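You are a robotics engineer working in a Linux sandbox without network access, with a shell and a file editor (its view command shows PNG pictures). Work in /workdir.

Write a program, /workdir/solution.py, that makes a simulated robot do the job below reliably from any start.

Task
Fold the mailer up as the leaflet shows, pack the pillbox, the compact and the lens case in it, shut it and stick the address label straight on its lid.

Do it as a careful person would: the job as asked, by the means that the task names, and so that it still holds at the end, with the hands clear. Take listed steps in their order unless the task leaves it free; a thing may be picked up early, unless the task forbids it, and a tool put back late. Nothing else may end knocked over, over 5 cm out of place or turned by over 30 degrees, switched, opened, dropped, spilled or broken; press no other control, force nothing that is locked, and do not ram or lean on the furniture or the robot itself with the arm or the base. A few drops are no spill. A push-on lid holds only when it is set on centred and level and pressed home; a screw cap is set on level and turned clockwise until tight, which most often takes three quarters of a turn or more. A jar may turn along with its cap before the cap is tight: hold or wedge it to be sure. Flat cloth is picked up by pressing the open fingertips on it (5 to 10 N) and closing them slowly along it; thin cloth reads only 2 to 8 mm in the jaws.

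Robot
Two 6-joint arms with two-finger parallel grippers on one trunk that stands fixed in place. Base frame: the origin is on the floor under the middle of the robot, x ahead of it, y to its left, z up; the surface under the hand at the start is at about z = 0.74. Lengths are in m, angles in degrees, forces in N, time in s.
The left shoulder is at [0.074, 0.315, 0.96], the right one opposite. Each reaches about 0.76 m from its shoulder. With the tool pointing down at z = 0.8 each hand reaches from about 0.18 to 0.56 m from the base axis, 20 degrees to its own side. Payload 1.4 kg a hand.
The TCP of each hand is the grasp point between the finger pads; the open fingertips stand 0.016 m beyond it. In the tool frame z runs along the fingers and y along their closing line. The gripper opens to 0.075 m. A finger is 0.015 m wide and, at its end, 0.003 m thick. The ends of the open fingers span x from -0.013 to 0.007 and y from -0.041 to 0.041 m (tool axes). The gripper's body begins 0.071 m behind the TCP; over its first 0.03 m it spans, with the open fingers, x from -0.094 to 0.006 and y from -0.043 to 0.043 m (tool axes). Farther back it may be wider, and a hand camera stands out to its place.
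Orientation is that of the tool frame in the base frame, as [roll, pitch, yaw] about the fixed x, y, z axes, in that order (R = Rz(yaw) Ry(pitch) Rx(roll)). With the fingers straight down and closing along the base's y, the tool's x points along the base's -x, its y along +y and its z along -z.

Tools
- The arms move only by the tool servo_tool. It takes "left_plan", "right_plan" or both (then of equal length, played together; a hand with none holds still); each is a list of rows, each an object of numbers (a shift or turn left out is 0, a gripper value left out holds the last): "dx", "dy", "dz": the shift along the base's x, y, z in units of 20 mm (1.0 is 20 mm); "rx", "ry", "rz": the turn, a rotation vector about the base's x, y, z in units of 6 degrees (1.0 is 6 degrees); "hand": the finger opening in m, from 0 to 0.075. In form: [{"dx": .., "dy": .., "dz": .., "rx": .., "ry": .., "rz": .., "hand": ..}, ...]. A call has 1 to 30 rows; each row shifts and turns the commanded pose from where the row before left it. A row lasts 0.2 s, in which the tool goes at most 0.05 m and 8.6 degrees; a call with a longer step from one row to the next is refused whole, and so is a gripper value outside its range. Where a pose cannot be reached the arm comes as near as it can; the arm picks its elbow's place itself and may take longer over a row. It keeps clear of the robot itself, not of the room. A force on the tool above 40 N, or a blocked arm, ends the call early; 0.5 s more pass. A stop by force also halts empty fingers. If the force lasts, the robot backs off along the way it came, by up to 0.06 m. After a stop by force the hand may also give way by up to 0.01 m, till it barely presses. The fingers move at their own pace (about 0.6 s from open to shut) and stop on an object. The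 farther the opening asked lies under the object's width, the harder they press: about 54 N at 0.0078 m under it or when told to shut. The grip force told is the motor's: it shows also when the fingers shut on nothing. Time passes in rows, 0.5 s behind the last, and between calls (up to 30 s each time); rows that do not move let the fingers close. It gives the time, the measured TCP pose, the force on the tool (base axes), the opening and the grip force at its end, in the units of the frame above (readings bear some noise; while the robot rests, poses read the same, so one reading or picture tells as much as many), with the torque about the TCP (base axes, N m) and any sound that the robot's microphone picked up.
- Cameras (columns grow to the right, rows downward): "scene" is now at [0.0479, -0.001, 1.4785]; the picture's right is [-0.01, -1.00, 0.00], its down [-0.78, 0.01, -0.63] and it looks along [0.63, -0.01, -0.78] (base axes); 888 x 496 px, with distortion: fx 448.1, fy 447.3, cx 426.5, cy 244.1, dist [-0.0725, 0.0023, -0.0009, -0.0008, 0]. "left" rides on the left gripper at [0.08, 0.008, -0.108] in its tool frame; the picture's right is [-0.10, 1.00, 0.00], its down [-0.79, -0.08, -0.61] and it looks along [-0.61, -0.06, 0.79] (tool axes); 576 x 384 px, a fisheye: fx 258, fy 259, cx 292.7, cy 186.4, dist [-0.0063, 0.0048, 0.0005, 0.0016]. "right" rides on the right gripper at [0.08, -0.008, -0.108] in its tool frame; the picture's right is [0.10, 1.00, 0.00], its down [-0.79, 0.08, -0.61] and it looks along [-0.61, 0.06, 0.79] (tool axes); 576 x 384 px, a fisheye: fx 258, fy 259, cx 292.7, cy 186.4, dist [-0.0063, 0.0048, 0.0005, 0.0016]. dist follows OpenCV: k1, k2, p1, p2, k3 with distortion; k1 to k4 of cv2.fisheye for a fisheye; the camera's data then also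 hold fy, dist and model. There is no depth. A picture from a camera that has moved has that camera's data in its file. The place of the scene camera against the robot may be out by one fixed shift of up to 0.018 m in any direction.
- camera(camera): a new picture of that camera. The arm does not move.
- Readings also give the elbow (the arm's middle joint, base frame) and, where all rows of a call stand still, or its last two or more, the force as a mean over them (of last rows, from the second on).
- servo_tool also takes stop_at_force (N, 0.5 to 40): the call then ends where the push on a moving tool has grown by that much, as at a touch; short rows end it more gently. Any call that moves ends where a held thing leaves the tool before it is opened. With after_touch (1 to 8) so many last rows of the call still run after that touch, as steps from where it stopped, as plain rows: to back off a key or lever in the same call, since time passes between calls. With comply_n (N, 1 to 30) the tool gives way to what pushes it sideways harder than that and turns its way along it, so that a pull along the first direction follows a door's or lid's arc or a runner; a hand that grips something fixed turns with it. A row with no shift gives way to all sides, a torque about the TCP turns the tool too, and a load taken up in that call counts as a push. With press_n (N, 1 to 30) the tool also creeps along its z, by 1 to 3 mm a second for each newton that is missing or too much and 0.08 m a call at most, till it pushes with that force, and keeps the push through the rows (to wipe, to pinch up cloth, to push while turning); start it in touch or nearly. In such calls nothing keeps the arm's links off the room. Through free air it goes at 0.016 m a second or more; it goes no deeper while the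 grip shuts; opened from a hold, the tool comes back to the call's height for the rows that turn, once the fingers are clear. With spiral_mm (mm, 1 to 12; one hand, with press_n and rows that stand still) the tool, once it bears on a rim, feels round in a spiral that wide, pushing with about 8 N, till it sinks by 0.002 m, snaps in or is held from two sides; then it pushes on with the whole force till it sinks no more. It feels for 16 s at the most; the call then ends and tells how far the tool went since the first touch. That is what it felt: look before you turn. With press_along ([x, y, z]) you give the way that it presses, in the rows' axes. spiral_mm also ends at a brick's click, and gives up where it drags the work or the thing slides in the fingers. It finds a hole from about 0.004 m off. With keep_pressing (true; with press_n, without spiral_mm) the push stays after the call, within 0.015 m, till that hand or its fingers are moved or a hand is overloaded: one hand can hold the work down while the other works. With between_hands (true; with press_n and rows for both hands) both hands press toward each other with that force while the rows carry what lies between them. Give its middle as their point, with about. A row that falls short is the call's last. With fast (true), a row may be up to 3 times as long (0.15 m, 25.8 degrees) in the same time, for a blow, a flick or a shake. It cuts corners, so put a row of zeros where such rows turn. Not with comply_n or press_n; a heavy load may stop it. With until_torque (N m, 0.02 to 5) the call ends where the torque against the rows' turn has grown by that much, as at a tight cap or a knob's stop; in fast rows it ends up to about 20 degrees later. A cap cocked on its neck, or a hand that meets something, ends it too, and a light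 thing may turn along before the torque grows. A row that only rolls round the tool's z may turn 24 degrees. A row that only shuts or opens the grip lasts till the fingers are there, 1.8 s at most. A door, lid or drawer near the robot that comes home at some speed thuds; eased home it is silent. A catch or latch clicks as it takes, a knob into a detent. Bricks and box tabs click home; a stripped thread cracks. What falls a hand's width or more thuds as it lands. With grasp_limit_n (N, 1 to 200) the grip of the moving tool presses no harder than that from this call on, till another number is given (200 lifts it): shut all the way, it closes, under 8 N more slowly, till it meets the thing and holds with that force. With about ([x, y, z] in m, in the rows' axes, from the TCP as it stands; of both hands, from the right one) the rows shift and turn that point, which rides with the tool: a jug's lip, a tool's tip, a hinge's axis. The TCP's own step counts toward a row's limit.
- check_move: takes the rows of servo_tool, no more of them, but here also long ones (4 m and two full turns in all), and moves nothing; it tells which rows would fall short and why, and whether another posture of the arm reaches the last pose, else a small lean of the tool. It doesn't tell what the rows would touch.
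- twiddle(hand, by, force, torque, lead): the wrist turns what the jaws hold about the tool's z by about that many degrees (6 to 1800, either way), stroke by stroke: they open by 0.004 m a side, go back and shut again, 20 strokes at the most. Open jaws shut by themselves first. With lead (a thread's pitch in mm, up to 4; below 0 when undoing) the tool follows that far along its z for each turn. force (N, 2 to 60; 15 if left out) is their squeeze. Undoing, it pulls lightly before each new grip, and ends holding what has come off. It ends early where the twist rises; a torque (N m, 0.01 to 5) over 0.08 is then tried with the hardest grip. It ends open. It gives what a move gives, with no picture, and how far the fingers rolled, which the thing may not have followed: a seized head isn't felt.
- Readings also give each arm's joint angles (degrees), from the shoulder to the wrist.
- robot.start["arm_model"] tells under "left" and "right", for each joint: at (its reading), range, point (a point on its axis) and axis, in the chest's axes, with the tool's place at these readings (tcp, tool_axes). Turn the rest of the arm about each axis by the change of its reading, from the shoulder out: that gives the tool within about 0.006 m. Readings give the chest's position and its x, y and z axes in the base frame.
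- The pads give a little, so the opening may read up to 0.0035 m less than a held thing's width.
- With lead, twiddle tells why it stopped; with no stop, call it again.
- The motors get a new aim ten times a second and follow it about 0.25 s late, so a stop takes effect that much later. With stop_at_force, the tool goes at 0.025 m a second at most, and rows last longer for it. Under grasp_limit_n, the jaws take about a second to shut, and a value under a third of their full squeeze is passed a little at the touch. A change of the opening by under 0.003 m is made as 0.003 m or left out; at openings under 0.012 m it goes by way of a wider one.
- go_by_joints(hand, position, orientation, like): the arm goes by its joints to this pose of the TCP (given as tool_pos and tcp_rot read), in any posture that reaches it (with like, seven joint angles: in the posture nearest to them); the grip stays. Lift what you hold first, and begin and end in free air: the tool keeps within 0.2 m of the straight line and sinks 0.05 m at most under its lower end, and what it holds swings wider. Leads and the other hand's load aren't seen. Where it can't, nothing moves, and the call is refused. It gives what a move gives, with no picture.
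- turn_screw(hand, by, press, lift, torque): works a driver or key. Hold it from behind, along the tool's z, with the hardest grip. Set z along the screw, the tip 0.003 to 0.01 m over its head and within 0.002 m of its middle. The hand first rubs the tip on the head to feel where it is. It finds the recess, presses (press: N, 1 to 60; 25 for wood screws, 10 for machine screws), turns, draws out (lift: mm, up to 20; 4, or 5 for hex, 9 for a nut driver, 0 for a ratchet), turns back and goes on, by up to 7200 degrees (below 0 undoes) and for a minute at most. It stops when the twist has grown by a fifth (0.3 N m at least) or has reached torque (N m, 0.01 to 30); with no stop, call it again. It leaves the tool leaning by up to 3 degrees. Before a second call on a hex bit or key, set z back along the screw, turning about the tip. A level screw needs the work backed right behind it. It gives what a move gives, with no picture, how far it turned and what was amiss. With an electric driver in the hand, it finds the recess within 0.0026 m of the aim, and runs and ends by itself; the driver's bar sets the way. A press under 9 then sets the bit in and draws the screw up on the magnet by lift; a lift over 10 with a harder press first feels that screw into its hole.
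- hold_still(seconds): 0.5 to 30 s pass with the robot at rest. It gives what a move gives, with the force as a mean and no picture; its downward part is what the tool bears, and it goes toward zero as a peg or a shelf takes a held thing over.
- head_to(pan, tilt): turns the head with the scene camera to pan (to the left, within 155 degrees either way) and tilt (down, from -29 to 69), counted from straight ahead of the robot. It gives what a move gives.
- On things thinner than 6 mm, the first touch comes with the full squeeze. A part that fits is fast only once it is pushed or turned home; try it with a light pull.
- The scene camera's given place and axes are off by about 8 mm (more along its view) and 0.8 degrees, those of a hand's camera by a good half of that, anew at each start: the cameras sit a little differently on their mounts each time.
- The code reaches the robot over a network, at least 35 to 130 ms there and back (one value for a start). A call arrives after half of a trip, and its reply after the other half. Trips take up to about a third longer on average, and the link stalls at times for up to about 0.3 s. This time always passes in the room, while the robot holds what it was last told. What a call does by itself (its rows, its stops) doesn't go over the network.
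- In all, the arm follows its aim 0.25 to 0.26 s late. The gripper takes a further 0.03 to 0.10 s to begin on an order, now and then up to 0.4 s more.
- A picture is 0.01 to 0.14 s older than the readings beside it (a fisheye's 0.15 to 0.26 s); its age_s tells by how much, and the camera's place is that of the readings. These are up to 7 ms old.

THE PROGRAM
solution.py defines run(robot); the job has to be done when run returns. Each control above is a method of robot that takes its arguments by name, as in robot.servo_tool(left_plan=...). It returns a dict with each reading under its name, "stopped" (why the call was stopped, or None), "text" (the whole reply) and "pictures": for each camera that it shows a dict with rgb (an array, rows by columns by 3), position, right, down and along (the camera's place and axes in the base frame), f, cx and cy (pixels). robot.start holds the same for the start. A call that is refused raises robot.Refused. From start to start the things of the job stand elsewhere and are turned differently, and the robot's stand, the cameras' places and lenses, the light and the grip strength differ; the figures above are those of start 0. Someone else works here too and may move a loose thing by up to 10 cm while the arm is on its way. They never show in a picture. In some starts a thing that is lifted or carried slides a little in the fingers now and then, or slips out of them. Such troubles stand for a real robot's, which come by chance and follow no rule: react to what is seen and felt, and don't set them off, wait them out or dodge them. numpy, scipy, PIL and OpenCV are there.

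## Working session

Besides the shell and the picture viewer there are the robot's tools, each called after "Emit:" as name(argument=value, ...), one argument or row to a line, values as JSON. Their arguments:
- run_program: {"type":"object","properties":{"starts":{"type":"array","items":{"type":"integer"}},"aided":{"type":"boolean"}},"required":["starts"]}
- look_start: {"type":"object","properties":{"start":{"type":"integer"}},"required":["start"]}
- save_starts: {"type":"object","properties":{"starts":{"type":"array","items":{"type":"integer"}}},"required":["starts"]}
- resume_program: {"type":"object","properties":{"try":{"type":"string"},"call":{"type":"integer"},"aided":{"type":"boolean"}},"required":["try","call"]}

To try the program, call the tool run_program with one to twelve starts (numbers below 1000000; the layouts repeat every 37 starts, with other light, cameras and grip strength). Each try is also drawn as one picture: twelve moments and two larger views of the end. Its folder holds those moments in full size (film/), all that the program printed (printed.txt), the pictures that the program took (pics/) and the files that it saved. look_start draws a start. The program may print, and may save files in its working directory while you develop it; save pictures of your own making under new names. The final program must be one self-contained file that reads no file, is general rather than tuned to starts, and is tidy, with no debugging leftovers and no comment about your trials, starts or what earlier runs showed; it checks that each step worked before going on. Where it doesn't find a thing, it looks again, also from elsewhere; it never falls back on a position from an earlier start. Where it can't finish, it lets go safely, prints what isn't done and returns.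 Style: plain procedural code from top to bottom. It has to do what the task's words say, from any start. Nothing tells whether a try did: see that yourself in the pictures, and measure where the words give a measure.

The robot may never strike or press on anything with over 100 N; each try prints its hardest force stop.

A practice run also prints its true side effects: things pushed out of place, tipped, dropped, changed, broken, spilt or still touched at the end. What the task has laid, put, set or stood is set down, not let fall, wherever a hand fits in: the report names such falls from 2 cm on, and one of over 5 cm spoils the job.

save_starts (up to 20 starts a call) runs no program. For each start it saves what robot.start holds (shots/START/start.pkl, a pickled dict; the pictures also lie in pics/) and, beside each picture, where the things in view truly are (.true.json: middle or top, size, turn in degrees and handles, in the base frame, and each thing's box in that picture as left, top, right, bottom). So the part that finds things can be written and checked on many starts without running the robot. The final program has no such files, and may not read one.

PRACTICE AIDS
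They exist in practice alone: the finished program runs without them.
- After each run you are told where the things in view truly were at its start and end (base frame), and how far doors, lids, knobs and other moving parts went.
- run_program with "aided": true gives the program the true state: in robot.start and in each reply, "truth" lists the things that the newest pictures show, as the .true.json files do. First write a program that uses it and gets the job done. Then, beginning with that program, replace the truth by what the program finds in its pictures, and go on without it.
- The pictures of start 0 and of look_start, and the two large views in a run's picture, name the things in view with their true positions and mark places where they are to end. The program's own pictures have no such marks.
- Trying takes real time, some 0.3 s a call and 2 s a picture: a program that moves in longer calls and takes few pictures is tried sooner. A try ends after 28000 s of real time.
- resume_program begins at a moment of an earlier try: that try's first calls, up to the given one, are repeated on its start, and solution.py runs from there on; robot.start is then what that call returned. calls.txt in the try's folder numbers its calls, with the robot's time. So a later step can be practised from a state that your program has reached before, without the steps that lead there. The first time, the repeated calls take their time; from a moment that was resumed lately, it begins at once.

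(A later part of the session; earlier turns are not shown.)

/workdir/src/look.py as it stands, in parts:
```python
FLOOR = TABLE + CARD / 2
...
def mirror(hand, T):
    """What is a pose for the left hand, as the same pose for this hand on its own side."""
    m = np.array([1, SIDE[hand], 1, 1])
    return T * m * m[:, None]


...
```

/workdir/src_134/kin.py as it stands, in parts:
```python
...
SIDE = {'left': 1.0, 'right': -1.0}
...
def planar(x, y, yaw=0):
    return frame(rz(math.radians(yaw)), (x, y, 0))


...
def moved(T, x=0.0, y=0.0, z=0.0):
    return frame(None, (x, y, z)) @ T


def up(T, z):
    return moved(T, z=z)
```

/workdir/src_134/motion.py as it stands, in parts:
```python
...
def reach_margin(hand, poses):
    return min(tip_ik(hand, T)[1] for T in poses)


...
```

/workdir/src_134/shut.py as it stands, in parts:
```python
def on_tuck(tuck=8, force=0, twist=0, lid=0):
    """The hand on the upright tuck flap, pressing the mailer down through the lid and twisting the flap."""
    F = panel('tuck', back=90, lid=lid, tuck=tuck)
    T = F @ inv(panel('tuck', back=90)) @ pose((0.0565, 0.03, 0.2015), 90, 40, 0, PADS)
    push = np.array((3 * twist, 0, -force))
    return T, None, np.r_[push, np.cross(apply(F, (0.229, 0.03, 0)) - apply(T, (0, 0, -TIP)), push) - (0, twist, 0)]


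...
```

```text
truly, at the start (base frame, m): mailer middle [0.4, -0.105, 0.741], turned -96.0 degrees; pillbox middle [0.618, 0.364, 0.759], turned -34.0 degrees; mailer inside top [0.404, -0.106, 0.743], turned -96.0 degrees; compact middle [0.574, 0.298, 0.758], turned -34.0 degrees; lens case middle [0.529, 0.231, 0.758], turned -34.0 degrees; address label middle [0.395, -0.475, 0.815], turned -82.0 degrees; mailer right front ear middle [0.302, -0.205, 0.741], turned to -0.0 degrees (shut 90.0, open 0.0); mailer front wall middle [0.313, -0.096, 0.741], turned to 0.0 degrees (shut 90.0, open 0.0); mailer right outer wall middle [0.387, -0.225, 0.741], turned to -0.0 degrees (shut 90.0, open 0.0); mailer right wall top middle [0.383, -0.259, 0.741], turned to 0.0 degrees (shut 90.0, open 0.0); mailer right inner wall middle [0.379, -0.293, 0.741], turned to 0.0 degrees (shut 90.0, open 0.0); mailer left front ear middle [0.325, 0.013, 0.741], turned to -0.0 degrees (shut 90.0, open 0.0); mailer right back ear middle [0.474, -0.224, 0.741], turned to 0.0 degrees (shut 90.0, open 0.0); mailer back wall middle [0.487, -0.115, 0.741], turned to -0.0 degrees (shut 90.0, open 0.0); mailer left outer wall middle [0.413, 0.014, 0.741], turned to -0.0 degrees (shut 90.0, open 0.0); mailer left wall top middle [0.416, 0.049, 0.741], turned to 0.0 degrees (shut 90.0, open 0.0)
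truly, at the end (base frame, m): mailer middle [0.429, -0.048, 0.741], turned -89.0 degrees; lens case middle [0.415, -0.085, 0.751], turned -88.0 degrees; address label middle [0.432, -0.067, 0.805], turned -91.0 degrees; label feeder middle [0.432, -0.47, 0.777], turned -82.0 degrees; mailer right wall top middle [0.43, -0.133, 0.805], turned to 86.9 degrees (shut 90.0, open 0.0); mailer right front ear middle [0.398, -0.133, 0.772], turned to 89.5 degrees (shut 90.0, open 0.0); mailer right outer wall middle [0.43, -0.136, 0.773], turned to 89.6 degrees (shut 90.0, open 0.0); mailer right inner wall middle [0.43, -0.129, 0.774], turned to 92.4 degrees (shut 90.0, open 0.0); mailer right lid wing middle [0.431, -0.123, 0.78], turned to 94.8 degrees (shut 90.0, open 0.0); mailer right back ear middle [0.461, -0.132, 0.771], turned to 89.5 degrees (shut 90.0, open 0.0); lost property board middle [0.571, 0.294, 0.745], turned -34.0 degrees; mailer lid middle [0.43, -0.048, 0.803], turned to 90.9 degrees (shut 90.0, open 0.0); mailer front wall middle [0.372, -0.048, 0.773], turned to 89.4 degrees (shut 90.0, open 0.0); mailer tuck flap middle [0.375, -0.048, 0.773], turned to 88.7 degrees (shut 90.0, open 0.0)
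truly, parts that move: mailer right front ear turns from 90 (shut) to 0 (open) degrees: -0 at the start, -73.7 to 168.8 on the way, 89.5 at the end; mailer front wall turns from 90 (shut) to 0 (open) degrees: 0 at the start, -43.5 to 159.8 on the way, 89.4 at the end; mailer right outer wall turns from 90 (shut) to 0 (open) degrees: -0 at the start, -2.7 to 90.4 on the way, 89.6 at the end; mailer right wall top turns from 90 (shut) to 0 (open) degrees: 0 at the start, -2.4 to 89.3 on the way, 86.9 at the end; mailer right inner wall turns from 90 (shut) to 0 (open) degrees: 0 at the start, -0.3 to 132.2 on the way, 92.4 at the end; mailer left front ear turns from 90 (shut) to 0 (open) degrees: -0 at the start, -73.7 to 171.8 on the way, 89.6 at the end; mailer right back ear turns from 90 (shut) to 0 (open) degrees: 0 at the start, -1.1 to 165.1 on the way, 89.5 at the end; mailer back wall turns from 90 (shut) to 0 (open) degrees: -0 at the start, -0.1 to 91.2 on the way, 90.9 at the end
The mailer is packed, shut and labelled.

start 1231: the program ran to its end; ended at 1290 s after 702 calls; force stops 0; side effects: none; picture: runs/134_start1231/film.png
truly, at the start (base frame, m): mailer middle [0.463, -0.09, 0.741], turned -149.0 degrees; pillbox middle [0.598, 0.348, 0.759], turned -10.0 degrees; mailer inside top [0.465, -0.093, 0.743], turned -149.0 degrees; compact middle [0.584, 0.27, 0.758], turned -10.0 degrees; lens case middle [0.569, 0.191, 0.758], turned -10.0 degrees; address label middle [0.423, -0.521, 0.815], turned -98.0 degrees; label feeder middle [0.461, -0.526, 0.777], turned -98.0 degrees; mailer right lid wing middle [0.466, -0.291, 0.741], turned to 0.0 degrees (shut 90.0, open 0.0); mailer right back ear middle [0.413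, -0.221, 0.741], turned to 0.0 degrees (shut 90.0, open 0.0); mailer right inner wall middle [0.3, -0.187, 0.741], turned to 0.0 degrees (shut 90.0, open 0.0); mailer tuck flap middle [0.595, -0.311, 0.741], turned to -0.0 degrees (shut 90.0, open 0.0); mailer right wall top middle [0.33, -0.169, 0.741], turned to 0.0 degrees (shut 90.0, open 0.0); mailer lid middle [0.552, -0.24, 0.741], turned to -0.0 degrees (shut 90.0, open 0.0); mailer right outer wall middle [0.36, -0.151, 0.741], turned to -0.0 degrees (shut 90.0, open 0.0); lost property board middle [0.583, 0.265, 0.745], turned -10.0 degrees; mailer back wall middle [0.508, -0.166, 0.741], turned to -0.0 degrees (shut 90.0, open 0.0)
truly, at the end (base frame, m): mailer middle [0.423, -0.028, 0.741], turned -91.0 degrees; pillbox middle [0.459, -0.033, 0.752], turned -94.0 degrees; lens case middle [0.407, -0.059, 0.751], turned -91.0 degrees; address label middle [0.419, -0.043, 0.804], turned -93.0 degrees; label feeder middle [0.461, -0.526, 0.777], turned -98.0 degrees; mailer right wall top middle [0.422, -0.113, 0.805], turned to 85.4 degrees (shut 90.0, open 0.0); mailer right outer wall middle [0.422, -0.116, 0.773], turned to 89.6 degrees (shut 90.0, open 0.0); mailer right inner wall middle [0.422, -0.109, 0.774], turned to 93.9 degrees (shut 90.0, open 0.0); mailer right back ear middle [0.453, -0.113, 0.771], turned to 89.5 degrees (shut 90.0, open 0.0); mailer left wall top middle [0.424, 0.057, 0.805], turned to 86.0 degrees (shut 90.0, open 0.0); lost property board middle [0.583, 0.268, 0.745], turned -11.0 degrees
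truly, parts that move: mailer right lid wing turns from 90 (shut) to 0 (open) degrees: 0 at the start, -0.1 to 169.6 on the way, 94.5 at the end; mailer right back ear turns from 90 (shut) to 0 (open) degrees: 0 at the start, -0.1 to 162.2 on the way, 89.5 at the end; mailer right inner wall turns from 90 (shut) to 0 (open) degrees: 0 at the start, 0 to 127.6 on the way, 93.9 at the end; mailer tuck flap turns from 90 (shut) to 0 (open) degrees: -0 at the start, -0.6 to 132 on the way, 88.6 at the end; mailer right wall top turns from 90 (shut) to 0 (open) degrees: 0 at the start, -2.3 to 87.9 on the way, 85.4 at the end; mailer lid turns from 90 (shut) to 0 (open) degrees: -0 at the start, -1.4 to 91.5 on the way, 91.4 at the end; mailer right outer wall turns from 90 (shut) to 0 (open) degrees: -0 at the start, -1 to 90.4 on the way, 89.6 at the end; mailer back wall turns from 90 (shut) to 0 (open) degrees: -0 at the start, -0.3 to 116 on the way, 90.9 at the end
The mailer is packed, shut and labelled.
```

```bash
cd /workdir && cat src/shut.py; grep -n go_by runs/134_start1225/calls.txt | cut -c1-80; for d in runs/134_*; do echo $d $(grep -c go_by $d/calls.txt); done; cat dev/around.py
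```

```text
def on_tuck(tuck=8, force=0, twist=0, lid=0):
    """The hand on the upright tuck flap, pressing the mailer down through the lid and twisting the flap."""
    F = panel('tuck', back=90, lid=lid, tuck=tuck)
    T = F @ inv(panel('tuck', back=90)) @ pose((0.0565, 0.03, 0.2015), 90, 40, 0, PADS)
    push = np.array((3 * twist, 0, -force))
    return T, None, np.r_[push, np.cross(apply(F, (0.229, 0.03, 0)) - apply(T, (0, 0, -TIP)), push) - (0, twist, 0)]


def take_tuck(hand):
    """Grip the tuck flap from the side, and hold the lid upright by it."""
    T = on_tuck(max(S['angles'].get('tuck', 0), 3), lid=S['angles']['lid'])[0]
    approach(hand, [(moved(T, -0.03, 0.15, 0.02), 0.06), moved(T, 0, 0.07, 0.015)])
    play(hand, [T])
    settle(hand, tries=2)
    play(hand, [(None, 0.012)], rest=2)
    clamp(hand, 'the tuck flap')
    play(hand, [on_tuck(force=5), on_tuck(force=10)])
    S['angles'].update(lid=0, tuck=0)
    with contextlib.suppress(Failed):
        look()


def drop_tuck(hand):
    relax(hand, 0.03)
    T = local(hand)
    play(hand, [moved(T, 0, 0.07, 0.015), moved(T, -0.05, 0.2, 0)], 0.15)


def on_wing(wing, heading, pitch, room, force=0.0, off=0.0015):
    """One fingertip on the lid's wing, and the other behind the lid with some room. Half way round the push
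    points a little outward, so that the fingertip does not slide to the crease."""
    P = apply(panel('wing', back=90, wing=wing), (0.1915, 0.117, -off))
    gap = 0.058 + room - P[0]
    push = panel('wing', back=90, wing=wing - 11 * (45 < wing < 85))[:3, 2] * force
    return pose(P, heading, pitch, 0, (-0.002, -gap / 2, 0)), gap, push


def fold_wing(hand):
    """Bend the lid's wing in and pinch it against the lid, while the other hand holds the lid by the tuck flap."""
    name, other = hand + ' wing', OTHER[hand]
    put_back()
    take_tuck(other)
    T, gap, _ = on_wing(0, 110, 36, 0.06, off=0.018)
    approach(hand, [(moved(T, -0.03, 0.07, 0.07), gap), moved(T, 0, 0.03, 0.03), T])
    DEV['show'] = [name, 'lid', 'tuck']  #dev
    for row in ((5, 110, 38, 0.04, 1.5), (30, 105, 44, 0.026, 2.5), (60, 98, 50, 0.018, 3.3), (76, 94, 53, 0.015, 3.3),
                (92, 90, 56, 0.013, 3), (112, 90, 56, 0.007, 3), (132, 90, 56, 0.003, 2), (148, 90, 56, 0, 1),
                (161, 90, 56, 0, 0)):
        key = on_wing(*row)
        brace = None, None, key[2] * (-0.45, 0.8, 0) + (0, 0, -12)
        move(0.06, **{hand: in_base(hand, key, S['box']), other: in_base(other, brace, S['box'])})
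        make_up(hand, 0.5)
        tell('wing %d' % row[0], hand, 'scene')  #dev
    stay(hand, 8)
    tell('pinched', hand, 'scene')  #dev
    DEV['show'] = None  #dev
    unload(hand)
    T = on_wing(75, 95, 52, 0.018, off=0.008)[0]
    play(hand, [on_wing(140, 90, 56, 0.006), on_wing(110, 90, 56, 0.01), (T, 0.055), moved(T, -0.02, 0.06, 0.05)], 0.08)
    drop_tuck(other)
    park('left', 'right')
    look({name: 87}, free={name: (-10, 125), 'lid': (-15, 15), 'tuck': (-20, 20)})
    if S['angles'][name] < 81:
        raise Failed('a wing does not stay in')


def over_tuck(lid, tuck, along, push=NO_PUSH, lift=0.0):
    """One fingertip on the tuck flap, along from its crease, and the other behind the lid."""
    F, G = panel('tuck', back=90, lid=lid, tuck=tuck), panel('lid', back=90, lid=lid)
    room = np.interp(tuck, (80, 112, 120), (0.018, 0.011, 0))
    P, O = apply(F, (0.229 + along, 0.018, -0.0015 - lift)), apply(G, (0.229, 0.018, -0.0015 - room))
    roll = math.radians(max(0, lid - 35))
    line = np.array((math.cos(roll), 0, math.sin(roll)))
    T, gap = span(P, P + line * ((O - P) @ G[:3, 2] / (line @ G[:3, 2])), 90, 38)
    return T, 0.034 if lid > 5 else gap, push


def on_lid(lid, roll, gap, force):
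    """The rear fingertip on the lid, near its front edge."""
    Q, a = apply(panel('lid', back=90, lid=lid), (0.197, 0.018, -0.0015)), math.radians(roll)
    return (*span(Q - gap * np.array((math.cos(a), 0, math.sin(a))), Q, 90, 38), (0, 0, -force))


def hold_edge(hand):
    """Hold the mailer down by the outer edge of a side wall, with one fingertip on its top and one against its face."""
    T = pose((0, 0.0837, LID_TOP), 180, 12, 50, (0.002, -0.0045, 0))
    approach(hand, [(moved(T, -0.03, 0.06, 0.06), 0.009), moved(T, 0, 0.016, 0.005)])
    play(hand, [(moved(T, 0, -0.001, 0.003), None, (0, -0.5, 0)), (T, None, (0, -1, -6)), (None, None, (0, -2, -14))], 0.03)


def leave_edge(hand):
    unload(hand)
    T = local(hand)
    play(hand, [moved(T, 0, 0.012, 0.006), moved(T, -0.03, 0.09, 0.06)], 0.1)


def tuck_in(hand):
    """The other hand twists the tuck flap forward, then holds the mailer. This one takes the flap over, and keeps it bent
    while it swings the lid down until the flap is behind the front wall."""
    other = OTHER[hand]
    if S['angles']['lid'] < 20:
        put_back()
    take_tuck(other)
    bend = ((16, 0.15), (30, 0.17), (45, 0.14), (62, 0.12), (78, 0.12))
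    strain(other, [on_tuck(tuck, 6, twist) for tuck, twist in bend], gain=0.5)
    peek('twisted')  #dev
    T, gap, _ = over_tuck(0, 78, 0.04, lift=0.012)
    approach(hand, [(moved(T, -0.03, 0.12, 0.02), gap), moved(T, 0, 0.02, 0.015), T])
    play(hand, [over_tuck(0, 80, 0.04, (0.35, 0, -2.2))], 0.03, 2)
    relax(other, 0.025)
    play(other, [local(other) @ frame(None, (0, 0, -0.06)), pose((-0.06, 0.16, 0.16), 160, 20, 35)], 0.12)
    DEV['show'] = ['lid', 'tuck', 'left wing']  #dev
    tell('handed', hand, other)  #dev
    with contextlib.suppress(Failed):
        look({'lid': 3, 'tuck': 74}, free={'lid': (-3, 10), 'tuck': (50, 85)})
    hold_edge(other)
    tell('edge', other)  #dev
    strain(hand, [over_tuck(0, 95, 0.04, (0, 0, -2.7))], 0.05, 0.4)
    tell('bend 95', hand, other)  #dev
    for force in (2.5, 3.5, 4.5, 6):
        strain(hand, [over_tuck(0, 112, 0.04, (0.15 * force, 0, -force))], 0.05, 0.4)
        tell('bend 112', hand, other)  #dev
        if local(hand)[2, 3] < 0.167:
            break
    else:
        raise Failed('the tuck flap would not bend')
    swing = ((2, 120, 0.036, (-0.5, 0, -4)), (14, 120, 0.034, (-1.8, 0, -6)), (27, 120, 0.034, (-0.8, 0, -7)),
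             (40, 121, 0.035, (0.7, 0, -6)), (52, 122, 0.035, (1.6, 0, -4.5)), (62, 122, 0.033, (1.4, 0, -3.7)),
             (69, 120, 0.03, (0.7, 0, -3.2)))
    for row in swing:
        strain(hand, [over_tuck(*row)], 0.05, 0.4)
        tell('swing %d %d' % row[:2], hand, other)  #dev
        if S['reply'][hand + '_grip_force'] > 11:
            raise Failed('the tuck flap has slipped from under the finger')
    for row in ((72, 20, 0.036, 4), (75, 6, 0.042, 5), (81, 0, 0.055, 7), (88, 0, 0.06, 10)):
        strain(hand, [on_lid(*row)], 0.05, 0.3)
        tell('in %d' % row[0], hand, other)  #dev
    DEV['show'] = None  #dev
    leave_edge(other)


def ease_off(hand):
    """Leave the lid so slowly that it does not spring up after the fingers."""
    T = wanted(hand)
    move(**{hand: (T, None, (0, 0, -4))})
    move(0.008, **{hand: [(up(T, 0.005), None, NO_PUSH), up(T, 0.02)]})
    lift_off(hand, 0.06)


def shut(hand='right'):
    """Tuck the lid in unless it is, and press it home until its crease has set."""
    if S['angles']['lid'] < 70:
        tuck_in(hand)
    else:
        T, gap, _ = on_lid(S['angles']['lid'], 0, 0.06, 0)
        approach(hand, [(up(T, 0.06), gap), up(T, 0.01)])
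        play(hand, [on_lid(90, 0, 0.06, 3)], 0.05)
    play(hand, [on_lid(90, 0, 0.06, 20)], 0.05, 4)
    wait(12)
    ease_off(hand)
    DEV['show'] = ['lid', 'tuck', 'left wing']  #dev
    tell('eased', hand, 'left')  #dev
    DEV['show'] = None  #dev
    park('left', 'right')
    look({'lid': 90, 'tuck': 90}, {'lid': 55, 'tuck': 42}, free={'lid': (-15, 93), 'tuck': (-20, 100)})
    if S['angles']['lid'] < 86:
        raise Failed('the lid does not stay shut')
660:660 1226.7 s go_by_joints
666:666 1233.5 s go_by_joints
673:673 1242.1 s go_by_joints
679:679 1248.8 s go_by_joints
686:686 1257.4 s go_by_joints
692:692 1263.9 s go_by_joints
699:699 1273.0 s go_by_joints
705:705 1279.5 s go_by_joints
712:712 1287.9 s go_by_joints
718:718 1294.4 s go_by_joints
runs/134_start1220 2
runs/134_start1221 0
runs/134_start1222 6
runs/134_start1223 0
runs/134_start1224 0
runs/134_start1225 10
runs/134_start1226 2
runs/134_start1227 2
runs/134_start1228 2
runs/134_start1229 0
runs/134_start1230 0
runs/134_start1231 0
# python3 dev/around.py TRY:CALL ... : pictures before and after a call
import sys,glob,cv2,os
sys.path.append('/workdir/dev')
from mont import mont
ims=[]
for a in sys.argv[1:]:
    t,c=a.split(':');c=int(c)
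    L=[l.split() for l in open('/workdir/runs/%s/calls.txt'%t) if l.split() and l.split()[0].isdigit()]
    cams=[int(l[0]) for l in L if l[3]=='camera']
    fs=sorted(glob.glob('/workdir/runs/%s/pics/*.png'%t),key=lambda f:int(os.path.basename(f).split('_')[0]))
    fs=fs[len(fs)-len(cams):]
    k=sum(x<c for x in cams)
    print(t,' '.join('%s:%s%.1f'%(l[0],l[3][0],float(l[1])-float(p[1])) for p,l in zip(L[c-26:c],L[c-25:c])))
    for f,n in list(zip(fs,cams))[k-3:k+1]:
        i=cv2.imread(f)
        if 'scene' in f: i=i[130:400,130:535]
        i=cv2.resize(i,(405,270))
        cv2.putText(i,'%s call %d'%(t,n),(3,16),0,0.55,(0,255,255),1);ims.append(i)
mont(ims,4,'/tmp/a.png',1.0)
```

View /workdir/runs/134_start1225/film.png

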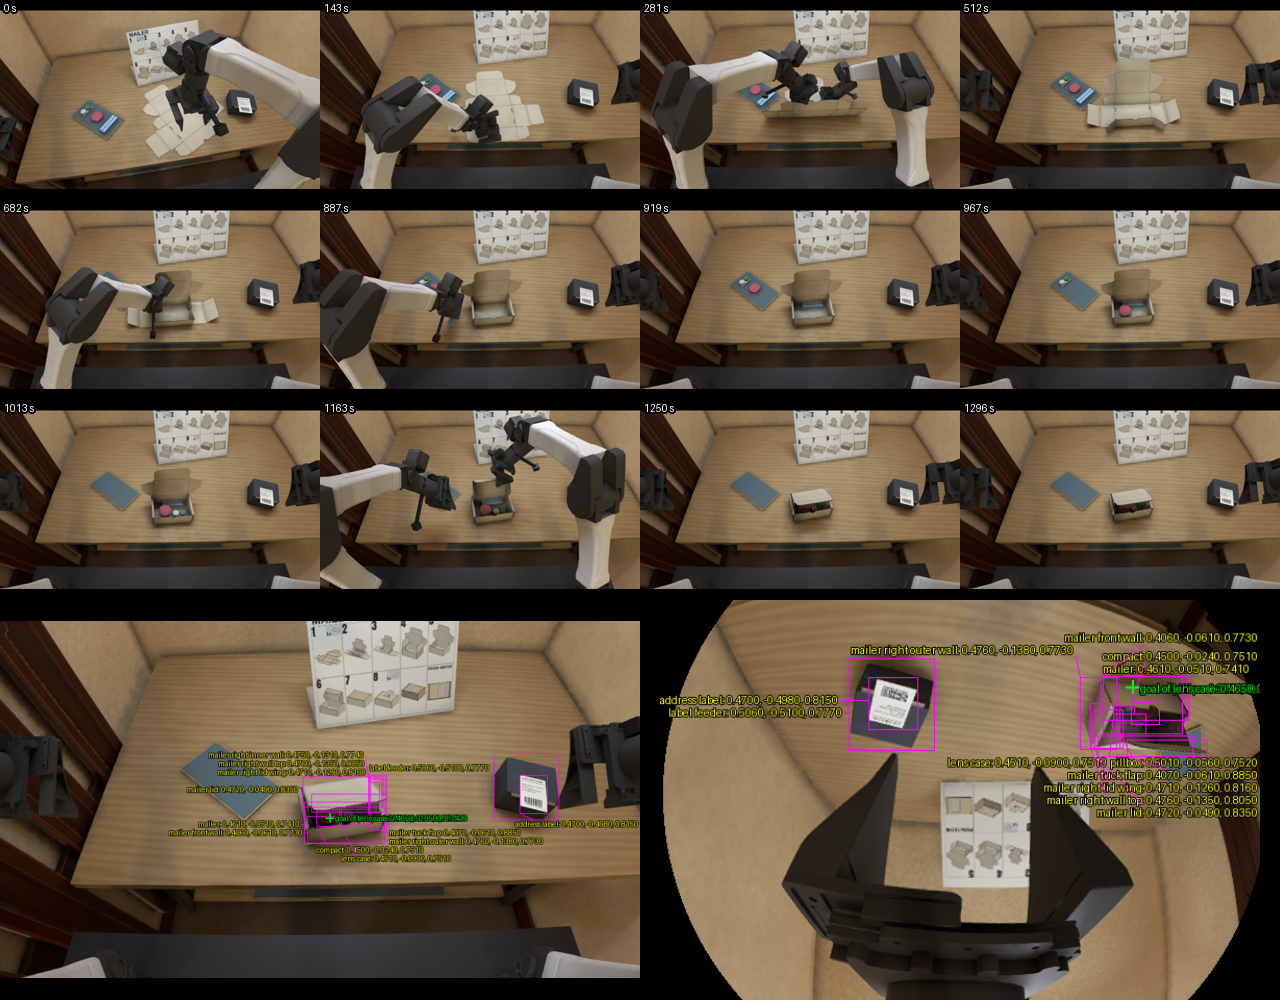

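```bash
cd /workdir && python3 dev/around.py 134_start1225:660; sed -n 612,670p runs/134_start1225/calls.txt | tr '\n' ';'; ls runs/134_start1225/film; grep -n "def put_back" -B2 -A48 src/erect.py; grep -n "def work_place" -A22 src/erect.py
```

```text
134_start1225 636:s1.2 637:s1.0 638:s1.1 639:s1.4 640:s1.4 641:s1.8 642:s1.6 643:s1.4 644:s2.5 645:s1.8 646:s1.4 647:s1.0 648:s2.3 649:s1.6 650:h12.6 651:s1.2 652:s3.6 653:s1.6 654:s4.4 655:c0.0 656:s4.5 657:s1.4 658:s0.8 659:s1.4 660:g0.8
612 1133.9 s servo_tool;613 1134.0 s camera;614 1136.1 s servo_tool;615 1137.9 s servo_tool;616 1139.7 s servo_tool;617 1141.5 s servo_tool;618 1143.3 s servo_tool;619 1148.9 s servo_tool;620 1149.9 s servo_tool;621 1150.9 s servo_tool;622 1151.8 s servo_tool;623 1152.8 s servo_tool;624 1154.4 s servo_tool;625 1155.8 s servo_tool;626 1157.2 s servo_tool;627 1162.5 s servo_tool;628 1162.6 s camera;629 1165.8 s servo_tool;630 1166.8 s servo_tool;631 1167.8 s servo_tool;632 1168.8 s servo_tool;633 1169.8 s servo_tool;634 1171.8 s servo_tool;635 1172.9 s servo_tool;636 1174.1 s servo_tool;637 1175.1 s servo_tool;638 1176.2 s servo_tool;639 1177.6 s servo_tool;640 1179.0 s servo_tool;641 1180.8 s servo_tool;642 1182.4 s servo_tool;643 1183.8 s servo_tool;644 1186.3 s servo_tool;645 1188.1 s servo_tool;646 1189.5 s servo_tool;647 1190.5 s servo_tool;648 1192.8 s servo_tool;649 1194.4 s servo_tool;650 1207.0 s hold_still;651 1208.2 s servo_tool;652 1211.8 s servo_tool;653 1213.4 s servo_tool;654 1217.8 s servo_tool;655 1217.8 s camera;656 1222.3 s servo_tool;657 1223.7 s servo_tool;658 1224.5 s servo_tool;659 1225.9 s servo_tool;660 1226.7 s go_by_joints;661 1227.9 s servo_tool;662 1229.0 s servo_tool;663 1230.4 s servo_tool;664 1231.2 s servo_tool;665 1232.7 s servo_tool;666 1233.5 s go_by_joints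;667 1234.5 s servo_tool;668 1234.6 s camera;669 1237.6 s servo_tool;670 1239.0 s servo_tool;00_0s.png
01_143s.png
02_281s.png
03_512s.png
04_682s.png
05_887s.png
06_919s.png
07_967s.png
08_1013s.png
09_1163s.png
10_1250s.png
11_1296s.png
300-
301-
302:def put_back():
303-    """Where the mailer has strayed from the work place, slide it back by its front wall."""
304-    if lies_at(*S['place'], 0.018):
305-        return
306-    note('put back', (S['box'][:2, 3] - S['place']) * 1000, yaw_of(S['box']))  #dev
307-    hand = 'left' if S['box'][1, 3] > 0 else 'right'
308-    T = lift_key(pose((-0.1, 0.04, 0), 90, FRONT[2], -90), 0, min(S['angles']['front'], 88))[0]
309-    approach(hand, [(moved(T, -0.02, 0, 0.09), 0.03), up(T, 0.035)])
310-    play(hand, [T])
311-    clamp(hand, 'the front wall')
312-    S['box'] = up(planar(*S['place']), FLOOR)
313-    play(hand, [T], 0.08)
314-    settle(hand, tries=2)
315-    stay(hand, 3, 0.03)
316-    play(hand, [up(T, 0.035), moved(T, -0.02, 0, 0.09)], 0.12)
317-    park(hand)
318-    look()
319-
320-
321-def fold_front(hand='right'):
322-    """Press the front wall over onto the floor, so that it springs back to upright."""
323-    def key(angle, force):
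324-        a = math.radians(min(180 - angle, max(22, 165 - angle)))
325-        return (pose(apply(panel('front', front=angle), (-0.0985, 0.04, -0.002)), 90, 36, 0, (0.005, -0.015, 0)), 0.03,
326-                (force * math.sin(a), 0, -force * math.cos(a)))
327-
328-    hold(OTHER[hand], pose((0.028, 0.055, 0.002), 90, 32), 20)
329-    edge = -0.0565 - WALL * max(math.cos(math.radians(S['angles']['front'])), 0.05)
330-    T = pose((edge - 0.009, 0.04, 0.04), 90, 36, 0, (0.005, -0.015, 0))
331-    approach(hand, [(up(T, 0.07), 0.03), T])
332-    play(hand, [key(90, 1), key(110, 3), key(130, 5), key(142, 8)], 0.05)
333-    for row in ((150, 13), (158, 17), (164, 19)):
334-        play(hand, [key(*row)], 0.03, 6)
335-    wait(3)
336-    play(hand, [key(angle, 0) for angle in (150, 120, 95, 80)], 0.12)
337-    lift_off(hand, 0.06)
338-    lift_off(OTHER[hand])
339-    park('left', 'right')
340-    ears = [hand + ' front ear' for hand in SIDE]
341-    look({'front': 93, **dict.fromkeys(ears, -42)},
342-         free={'front': (72, 115), 'back': (40, 95), **dict.fromkeys(ears, (-65, 15))})
343-    if S['angles']['front'] < 82:
344-        raise Failed('the front wall does not stay up')
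345-
346-
347-def ear_keys(which, wall):
348-    """The way to an ear, the push that bends it far in, and the way back."""
349-    def at(ear, along, heading, pitch, roll, force=0.0, out=0.034):
350-        F = panel(which + '_ear', **{which: wall, which + '_ear': ear})
127:def work_place():
128-    """The y at which the mailer and the hands have most room between the board and the feeder."""
129-    def merit(y):
130-        fingers = room(np.array([(0.42 + x, y + side, 0) for x in (-0.02, 0.02) for side in (-0.235, 0.235)]))[0]
131-        hands = room(np.array([(0.42 + x, y + side, 0) for x in np.arange(-0.1, 0.11, 0.02) for side in (-0.26, 0.26)]))[1]
132-        return min(*room(RIM + (0.42, y, 0)), fingers, hands, 0.03) - 0.2 * abs(y)
133-    return max(np.arange(-0.07, 0.071, 0.005), key=merit)
134-
135-
136-def turning_place(hand, grasp, y):
137-    """The place near y at which both hands reach to turn the floor over."""
138-    def merit(place):
139-        B = up(planar(*place), FLOOR)
140-        reach = min(reach_margin(hand, [B @ mirror(hand, lift_key(grasp, a, 97 - a)[0]) for a in (120, 143)]),
141-                    reach_margin(OTHER[hand], [B @ mirror(OTHER[hand], up(ON_FLAT_TUCK, 0.03))]))
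142-        return min(*room(apply(B, RIM)), 0.02) + min(reach - 0.1, 0) - 0.05 * math.hypot(place[0] - 0.365, place[1] - y)
143-    return max(itertools.product((0.365, 0.35, 0.335), np.arange(-0.07, 0.071, 0.01)), key=merit)
144-
145-
146-def on_blank(hand, B):
147-    """The fingertips on the hand's side of the flat blank, with the hand leaning toward its arm."""
148-    p = apply(B, (0.03, 0.17 * SIDE[hand], 0.002))
149-    x, y = (0.17, 0.3 * SIDE[hand]) - p[:2]
```

View /tmp/a.png

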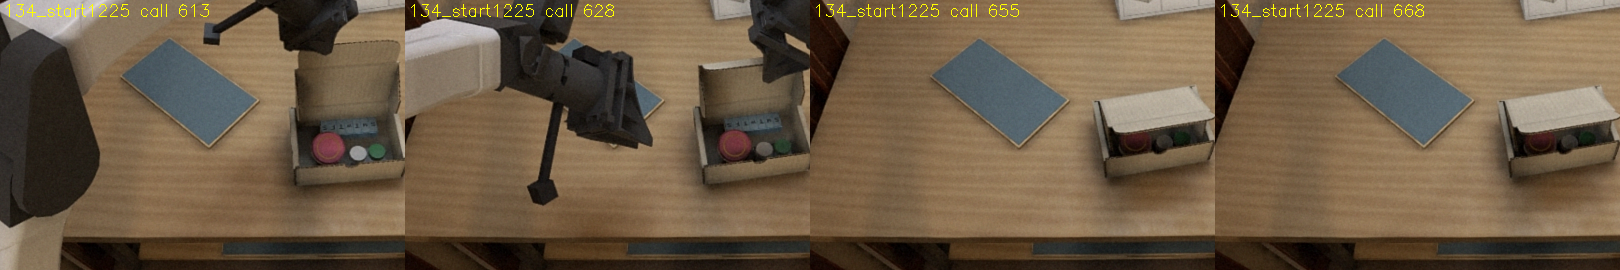

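```bash
cd /workdir && cat > /tmp/v.py <<'E'
exec(open('/workdir/dev/sl.py').read())
for box in ((0.461,-0.051,10),(0.42,-0.05,0),(0.42,0,0),(0.42,0.06,0),(0.46,0,10),(0.46,0.06,10),(0.46,-0.07,-10)):
  B=up(planar(*box),FLOOR)
  for hand in SIDE:
    out=[]
    for lid in (0,20,35,45,56,65):
        T=on_tuck(3,lid=lid)[0]
        out.append('%d: '%lid+' '.join('%5.2f'%reach_margin(hand,[B@mirror(hand,P)]) for P in (moved(T,-0.03,0.15,0.02),moved(T,0,0.07,0.015),T)))
    print(box,hand[0],' | '.join(out))
E
python3 /tmp/v.py; sed -n 1,126p src/erect.py; grep -l "slipped from under\|lid does not stay" runs/*/log.txt
```

```text
(0.461, -0.051, 10) l 0:  0.61  0.61  0.54 | 20:  0.93  1.16  1.22 | 35:  0.55  0.80  1.00 | 45:  0.32  0.59  0.81 | 56:  0.10  0.41  0.66 | 65: -0.01  0.32  0.43
(0.461, -0.051, 10) r 0: -0.28 -0.30  0.08 | 20:  0.18  0.47  0.68 | 35:  0.13  0.47  0.68 | 45:  0.10  0.47  0.55 | 56:  0.10  0.31  0.31 | 65:  0.14  0.15  0.13
(0.42, -0.05, 0) l 0:  0.45  0.50  0.59 | 20:  0.83  1.00  1.13 | 35:  0.53  0.72  0.85 | 45:  0.27  0.48  0.64 | 56:  0.01  0.26  0.47 | 65: -0.16  0.15  0.26
(0.42, -0.05, 0) r 0:  0.22  0.36  0.53 | 20:  0.44  0.74  0.93 | 35:  0.43  0.59  0.62 | 45:  0.28  0.32  0.38 | 56: -0.01  0.05  0.16 | 65: -0.25 -0.10 -0.03
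(0.42, 0, 0) l 0:  0.34  0.45  0.58 | 20:  0.65  0.88  1.05 | 35:  0.52  0.63  0.72 | 45:  0.25  0.38  0.50 | 56: -0.04  0.14  0.30 | 65: -0.26  0.01  0.12
(0.42, 0, 0) r 0:  0.34  0.45  0.58 | 20:  0.65  0.88  1.05 | 35:  0.52  0.63  0.72 | 45:  0.25  0.38  0.50 | 56: -0.04  0.14  0.30 | 65: -0.26  0.01  0.12
(0.42, 0.06, 0) l 0:  0.20  0.34  0.52 | 20:  0.39  0.70  0.91 | 35:  0.37  0.59  0.61 | 45:  0.30  0.32  0.36 | 56:  0.01  0.04  0.14 | 65: -0.23 -0.12 -0.07
(0.42, 0.06, 0) r 0:  0.47  0.51  0.58 | 20:  0.86  1.02  1.15 | 35:  0.54  0.74  0.88 | 45:  0.28  0.50  0.67 | 56:  0.03  0.29  0.50 | 65: -0.13  0.19  0.29
(0.46, 0, 10) l 0:  0.51  0.57  0.65 | 20:  0.89  1.06  1.18 | 35:  0.49  0.69  0.85 | 45:  0.25  0.47  0.65 | 56: -0.01  0.26  0.48 | 65: -0.17  0.16  0.29
(0.46, 0, 10) r 0: -0.13 -0.36 -0.26 | 20:  0.36  0.62  0.80 | 35:  0.35  0.62  0.79 | 45:  0.35  0.61  0.63 | 56:  0.27  0.34  0.40 | 65:  0.09  0.20  0.18
(0.46, 0.06, 10) l 0:  0.37  0.48  0.61 | 20:  0.68  0.91  1.07 | 35:  0.49  0.62  0.71 | 45:  0.23  0.37  0.49 | 56: -0.06  0.13  0.30 | 65: -0.29  0.00  0.13
(0.46, 0.06, 10) r 0: -0.04 -0.61 -0.69 | 20:  0.56  0.77  0.92 | 35:  0.57  0.76  0.89 | 45:  0.55  0.69  0.77 | 56:  0.27  0.44  0.56 | 65:  0.11  0.29  0.28
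(0.46, -0.07, -10) l 0: -0.03 -0.67 -0.78 | 20:  0.59  0.79  0.93 | 35:  0.60  0.78  0.91 | 45:  0.55  0.71  0.80 | 56:  0.28  0.46  0.59 | 65:  0.12  0.30  0.30
(0.46, -0.07, -10) r 0:  0.34  0.46  0.60 | 20:  0.64  0.88  1.04 | 35:  0.50  0.61  0.69 | 45:  0.23  0.36  0.47 | 56: -0.05  0.11  0.28 | 65: -0.29 -0.02  0.10


OTHER = {'left': 'right', 'right': 'left'}
WALL = 0.063
# A flap that is pried off the table: its crease (x across it, toward the floor), which way round the hand stands
# to it, and the hand's pitch.
FRONT = planar(-0.0565, 0.04), -1, 38
INNER = planar(0, 0.158, -90), 1, 27
ON_FLAT_TUCK = pose((0.243, 0.055, 0.002), 110, 40)
# The way from there round the raised floor, high enough for the hand's camera to pass over the feeder.
OFF_FLAT_TUCK = [pose((0.22, 0.12, 0.075), 110, 40), pose((0.2, 0.25, 0.09), 110, 36), pose((0.0, 0.32, 0.18), 140, 10)]


def in_base(hand, key, B):
    """A key is a pose or (pose, opening, push) in the axes B, as the left hand would play it."""
    T, grip, push = (key + (None,) * 2)[:3] if isinstance(key, tuple) else (key, None, None)
    if push is not None:
        s = SIDE[hand]
        push = ((wrench(push) * (1, s, 1, s, 1, s)).reshape(2, 3) @ B[:3, :3].T).ravel()
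    return None if T is None else B @ mirror(hand, T), grip, push


def play(hand, keys, speed=0.06, rest=1, **options):
    """Lead the hand through keys in the mailer's axes."""
    move(speed, rest, options, **{hand: [in_base(hand, key, S['box']) for key in keys]})


def strain(hand, keys, speed=0.06, gain=0.7):
    """Play keys under load, a call each, making up for what the hand falls short by."""
    for key in keys:
        play(hand, [key], speed)
        make_up(hand, gain)


def approach(hand, keys):
    play(hand, keys, 0.15)
    settle(hand)


def local(hand):
    return mirror(hand, inv(S['box']) @ where(hand))


def panel(name, **angles):
    """Frame of a panel, of the left one where there are two, at these angles."""
    def full(part):
        return part if part in PANELS else 'left ' + part.replace('_', ' ')
    return panel_frames({full(part): a for part, a in angles.items()})[full(name)]


def hold(hand, T, force=18, high=0.08):
    """Press the shut fingertips on the card."""
    approach(hand, [(up(T, high), 0.0), up(T, 0.016)])
    play(hand, [T, (None, None, (0, 0, -force))], 0.03)


def lift_off(hand, high=0.09):
    unload(hand)
    move(**{hand: [up(wanted(hand), 0.01), up(wanted(hand), high)]})


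def jaws(flap, x, z, roll=0, y=0):
    """The hand across a flap's crease, with the point y of its closing line at x and z."""
    crease, way, pitch = flap
    return crease @ pose((x, 0, z), -90 * way, pitch, way * roll, (0.005, -way * y, 0))


def pry(hand, flap, strokes):
    """One fingertip holds the card down at the crease, while the other presses on the flap's edge and rolls it up."""
    crease, way, _ = flap
    inward, x = crease[:3, 0], 0.0075
    for _ in range(strokes):
        play(hand, [jaws(flap, x, 0.01, 2, WIDE / 2)], 0.12)
        settle(hand, tries=3)
        play(hand, [jaws(flap, x, 0.002, 2, WIDE / 2)], 0.02)
        play(hand, [(None, None, 1.5 * inward + (0, 0, -10)), (None, None, 3 * inward + (0, 0, -22))], rest=2)
        stay(hand, 1, 0.042, grasp_limit_n=13)
        gap = width(hand)
        x = apply(inv(crease) @ local(hand), (0.005, -way * gap / 2, 0))[0]
        note('squeezed', gap, '%.1f' % (x * 1000))  #dev
        play(hand, [(jaws(flap, x, 0.002, roll, gap / 2), None, inward + (0, 0, -22))
                    for roll in (-5, -15, -28, -36, -43)], rest=6)
        play(hand, [(jaws(flap, x, 0.002, -43, WIDE / 2), WIDE, (0, 0, -10))], 0.12, grasp_limit_n=200)
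        x = 0.004
        play(hand, [(jaws(flap, x, 0.008, -38, WIDE / 2), None, NO_PUSH), jaws(flap, x, 0.011, -20, WIDE / 2)], 0.12)
    play(hand, [jaws(flap, x, 0.1, -5, WIDE / 2)], 0.15)


def pry_up(hand, flap, name, enough):
    """Pry at a flat flap until it stays up by enough degrees to be gripped."""
    for _ in range(5):
        if S['angles'].get(name, 0) >= enough:
            return
        play(hand, [(jaws(flap, 0.0075, 0.1, 2, WIDE / 2), WIDE), jaws(flap, 0.0075, 0.04, 2, WIDE / 2)], 0.15)
        if flap is FRONT and has_moved():
            lift_off(hand)
            raise Failed('the mailer was moved')
        pry(hand, flap, 2 if S['angles'].get(name, 0) < 12 else 1)
        park(hand)
        look({name: 28}, free={name: (-3, 60)})
    if S['angles'][name] < enough - 6:
        raise Failed('a flap would not come up')


def take(hand, flap, angle, slack=0.0, push=NO_PUSH):
    """Shut the jaws on a slanting flap, raising it upright as they shut. Where it holds them apart, lean back with it."""
    deep = min(0.026, WALL * math.sin(math.radians(angle)) - 0.002)
    keys = []
    for a in np.radians(np.linspace(min(angle, 80), 90, 7)):
        gap = min(deep / math.tan(a) + CARD / math.sin(a) + slack, WIDE - 0.004) * (a < 1.57)
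        keys.append((jaws(flap, -WALL * math.cos(a) - 0.0015, WALL * math.sin(a) - deep, 0, -gap / 2), gap, push))
    T, gap, _ = keys[0]
    T, gap = moved(T, *flap[0][:3, 0] * -0.003), min(gap + 0.012, WIDE)
    approach(hand, [(up(T, 0.08), gap), up(T, 0.004)])
    play(hand, keys, 0.05, 3)
    note('shut to', width(hand), S['reply'][hand + '_grip_force'])  #dev
    if width(hand) > 0.0026:
        play(hand, [(jaws(flap, (deep - WALL) * 0.28 - 0.0015, (WALL - deep) * 0.96, 16), None, np.divide(push, 2))], rest=3)
    clamp(hand, 'a flap')


def room(points):
    """How far the points are from the board, and from the feeder."""
    return outside(points, S['board'], 0.13, 0.25), outside(points, S['label'] @ planar(0.025, 0), 0.145, 0.12)


runs/083_start54/log.txt
runs/091_start123/log.txt
runs/091_start132/log.txt
runs/098_start140/log.txt
runs/098_start142/log.txt
runs/101_start141/log.txt
```

```bash
cd /workdir && for f in $(grep -l "slipped from under\|lid does not stay" runs/*/log.txt); do echo $f; sed -n '/===== shutting/,$p' $f | grep "TROUBLE\|look\|REACH\|=====" | cut -c1-150 | head -12; done; grep -h "swing\|>>.* in [0-9]\|bend" runs/132_start1302/log.txt | cut -c1-200
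```

```text
runs/083_start54/log.txt
772/1298 ===== shutting the lid 22:11:32
783/1314 look 128 q 0.34/0.34 err [-0.4 -0.7] -1
818/1368 look 133 q 0.44/0.19 err [-2. -1.] -0 lid=38()
818/1368 TROUBLE the lid does not stay shut
830/1381 look 135 q 0.45/0.45 err [-2.1 -1. ] -0 lid=38() tuck=87(53)
836/1394 TROUBLE the front wall was missed
848/1409 look 137 q 0.43/0.25 err [ 2.1 -0.5] 1 lid=53() tuck=89()
853/1422 TROUBLE the front wall was missed
runs/091_start123/log.txt
639/1043 ===== shutting the lid 03:38:47
651/1059 look 134 q 0.44/0.44 err [-3.4  0.8] -2
703/1122 look 151 q 0.47/0.47 err [-2.   1.6] -1 lid=57() tuck=90(43)
703/1122 TROUBLE the lid does not stay shut
717/1137 look 153 q 0.48/0.48 err [-1.8  1.7] -1 lid=58() tuck=89(43)
717/1137 REACH left [-49.5   2.9 182.3 -89.2 -59.8  55.5] [324.9 260.6 935.4]
717/1137 TROUBLE a place is out of the left hand's reach
731/1152 look 155 q 0.48/0.48 err [-1.8  1.7] -1 lid=58() tuck=89(43)
731/1152 REACH left [-49.5   2.9 182.3 -89.2 -59.8  55.5] [324.9 260.6 935.4]
731/1152 TROUBLE a place is out of the left hand's reach
745/1168 look 157 q 0.48/0.48 err [-1.8  1.7] -1 lid=58() tuck=89(43)
745/1168 REACH left [-49.5   2.9 182.3 -89.2 -59.8  55.5] [324.9 260.6 935.4]
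runs/091_start132/log.txt
641/1049 ===== shutting the lid 03:39:26
653/1067 look 125 q 0.39/0.39 err [-1.3 -3.7] -4
703/1128 look 142 q 0.47/0.40 err [-1.1 -4.3] -3 lid=56() tuck=33(40)
703/1128 TROUBLE the lid does not stay shut
717/1144 look 144 q 0.47/0.47 err [-1.1 -4.1] -3 lid=56() tuck=34(40)
717/1144 REACH left [-61.1  -7.8 178.4 -58.4 -46.1  61.9] [312.5 170.7 905.8]
717/1144 TROUBLE a place is out of the left hand's reach
731/1159 look 146 q 0.47/0.47 err [-1.1 -4.3] -3 lid=56() tuck=34(40)
731/1159 REACH left [-61.2  -7.2 178.4 -59.2 -46.4  62. ] [312.5 170.5 905.7]
731/1159 TROUBLE a place is out of the left hand's reach
745/1174 look 148 q 0.47/0.47 err [-1.1 -4.1] -3 lid=56() tuck=34(40)
745/1174 REACH left [-61.2  -7.3 178.4 -59.2 -46.4  62. ] [312.5 170.7 905.7]
runs/098_start140/log.txt
673/1139 ===== shutting the lid 08:14:10
685/1157 look 132 q 0.36 err [1.6 0.6] -1
738/1224 look 149 q 0.46 0.46 err [5.  1.3] -0 lid=62() tuck=99(-16)
738/1224 TROUBLE the lid does not stay shut
752/1242 look 151 q 0.46 err [5.3 1.5] -0 lid=62() tuck=98(-16)
752/1242 REACH left [-33.9 -16.9 181.7 -68.1 -51.   47.3] [336.7 309.5 943.5]
752/1242 TROUBLE a place is out of the left hand's reach
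766/1258 look 153 q 0.46 err [5.3 1.7] 0 lid=62() tuck=98(-16)
766/1258 REACH left [-33.9 -17.1 181.6 -67.8 -51.1  47.3] [336.6 309.6 943.5]
766/1258 TROUBLE a place is out of the left hand's reach
780/1274 look 155 q 0.46 err [5.  0.7] -1 lid=62() tuck=98(-16)
780/1274 REACH left [-33.3 -16.3 182.  -69.7 -50.   47.2] [337.6 309.5 943.5]
runs/098_start142/log.txt
660/1111 ===== shutting the lid 08:11:56
670/1127 look 130 q 0.32 err [4.  0.4] -1
722/1191 look 147 q 0.53 0.43 err [-0.5  0. ] -1 lid=83(81) tuck=95(97)
722/1191 TROUBLE the lid does not stay shut
736/1209 look 149 q 0.52 err [-0.5  0.2] -0 lid=83(81) tuck=95(97)
736/1209 REACH left [27.3 34.2 89.5 91.2 35.6 12.8] [318.2 322.5 930.2]
736/1209 TROUBLE a place is out of the left hand's reach
750/1225 look 151 q 0.52 err [-0.5  0.2] -0 lid=83(81) tuck=95(97)
750/1225 REACH left [27.3 34.2 89.5 91.2 35.6 12.9] [318.3 322.5 930.2]
750/1225 TROUBLE a place is out of the left hand's reach
764/1241 look 153 q 0.52 err [-0.5  0. ] -0 lid=83(81) tuck=94(97)
764/1241 REACH left [27.2 34.2 89.6 91.1 35.6 12.8] [318.2 322.4 929.7]
runs/101_start141/log.txt
717/1154 ===== shutting the lid 10:00:03
727/1170 look 24 q 0.32 err [ 1.7 -0.5] 1
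784/1249 look 42 q 0.50 0.50 err [-0.8 -1.6] 1 lid=83() tuck=96()
784/1249 TROUBLE the lid does not stay shut
798/1267 look 44 q 0.50 err [-0.8 -1.6] 1 lid=83() tuck=96()
809/1298 look 45 q 0.51 0.50 err [-0.5 -0.8] 1 lid=84() tuck=96()
809/1298 TROUBLE the lid does not stay shut
823/1316 look 47 q 0.50 err [-0.5 -0.8] 1 lid=83() tuck=96()
834/1347 look 48 q 0.49 0.49 err [-2.  -0.7] 1 lid=88() tuck=91()
835/1353 ===== sticking the label on 10:04:34
622/1121 >> 66 bend 95 right at [ 36.2 -13.6 172. ] off [-8.4  0.4 -1.6] rot [-0.2  2.2 -0.2] Fz 5.7 g 0.0562 0.7 [None, None, None]
623/1122 >> 66 bend 112 right at [ 37.4 -13.8 162.3] off [-6.5  0.2  0.3] rot [-0.1  1.8 -0.4] Fz 6.7 g 0.0505 0.2 [None, None, None]
624/1123 >> 66 swing 2 120 right at [ 33.  -13.4 155.5] off [-5.1  0.7 -2.2] rot [-0.2  1.6 -0. ] Fz 4.0 g 0.0338 1.2 [None, None, None]
625/1124 >> 66 swing 14 120 right at [ 17.  -13.9 148.6] off [-3.9  0.2 -1.2] rot [-0.2  0.1  0.5] Fz 5.4 g 0.0342 1.7 [None, None, None]
626/1125 >> 66 swing 27 120 right at [  9.7 -14.  137.5] off [4.9 0.  1.6] rot [ 0.2 -1.2  0.2] Fz 5.5 g 0.0342 2.1 [None, None, None]
627/1127 >> 66 swing 40 121 right at [  0.2 -13.8 126.6] off [7.5 0.3 7.5] rot [ 0.2 -1.7  0.1] Fz 4.9 g 0.0338 1.2 [None, None, None]
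628/1128 >> 66 swing 52 122 right at [-11.6 -13.5 111.8] off [5.6 0.5 7.3] rot [ 0.6 -1.4  0.1] Fz 2.4 g 0.0342 1.5 [None, None, None]
629/1130 >> 66 swing 62 122 right at [-19.6 -13.2  99.4] off [4.7 0.9 6.9] rot [ 0.6 -1.4 -0. ] Fz 2.9 g 0.0342 2.9 [None, None, None]
630/1132 >> 66 swing 69 120 right at [-29.9 -13.1  78.1] off [ 0.   1.  -6.5] rot [-0.5  0.3  0.2] Fz 7.1 g 0.0342 3.2 [None, None, None]
631/1133 >> 66 in 72 right at [-31.8 -11.7  83.1] off [ 2.9  2.4 -2.1] rot [-0.2 -0.9 -0.1] Fz 3.7 g 0.0346 5.0 [None, None, None]
632/1135 >> 66 in 75 right at [-36.  -13.1  80.8] off [ 3.2  0.9 -4.5] rot [-0.3 -0.7 -0.2] Fz 2.8 g 0.0422 4.0 [None, None, None]
633/1136 >> 66 in 81 right at [-45.  -16.5  70.5] off [ 2.3 -2.4 -9.2] rot [-1.2 -0.6 -0.1] Fz 3.5 g 0.0551 0.8 [None, None, None]
634/1137 >> 66 in 88 right at [-48.2 -19.3  65.5] off [ 2.7 -5.2 -4.7] rot [-1.2 -0.2 -0.4] Fz 13.2 g 0.06 0.1 [None, None, None]
```

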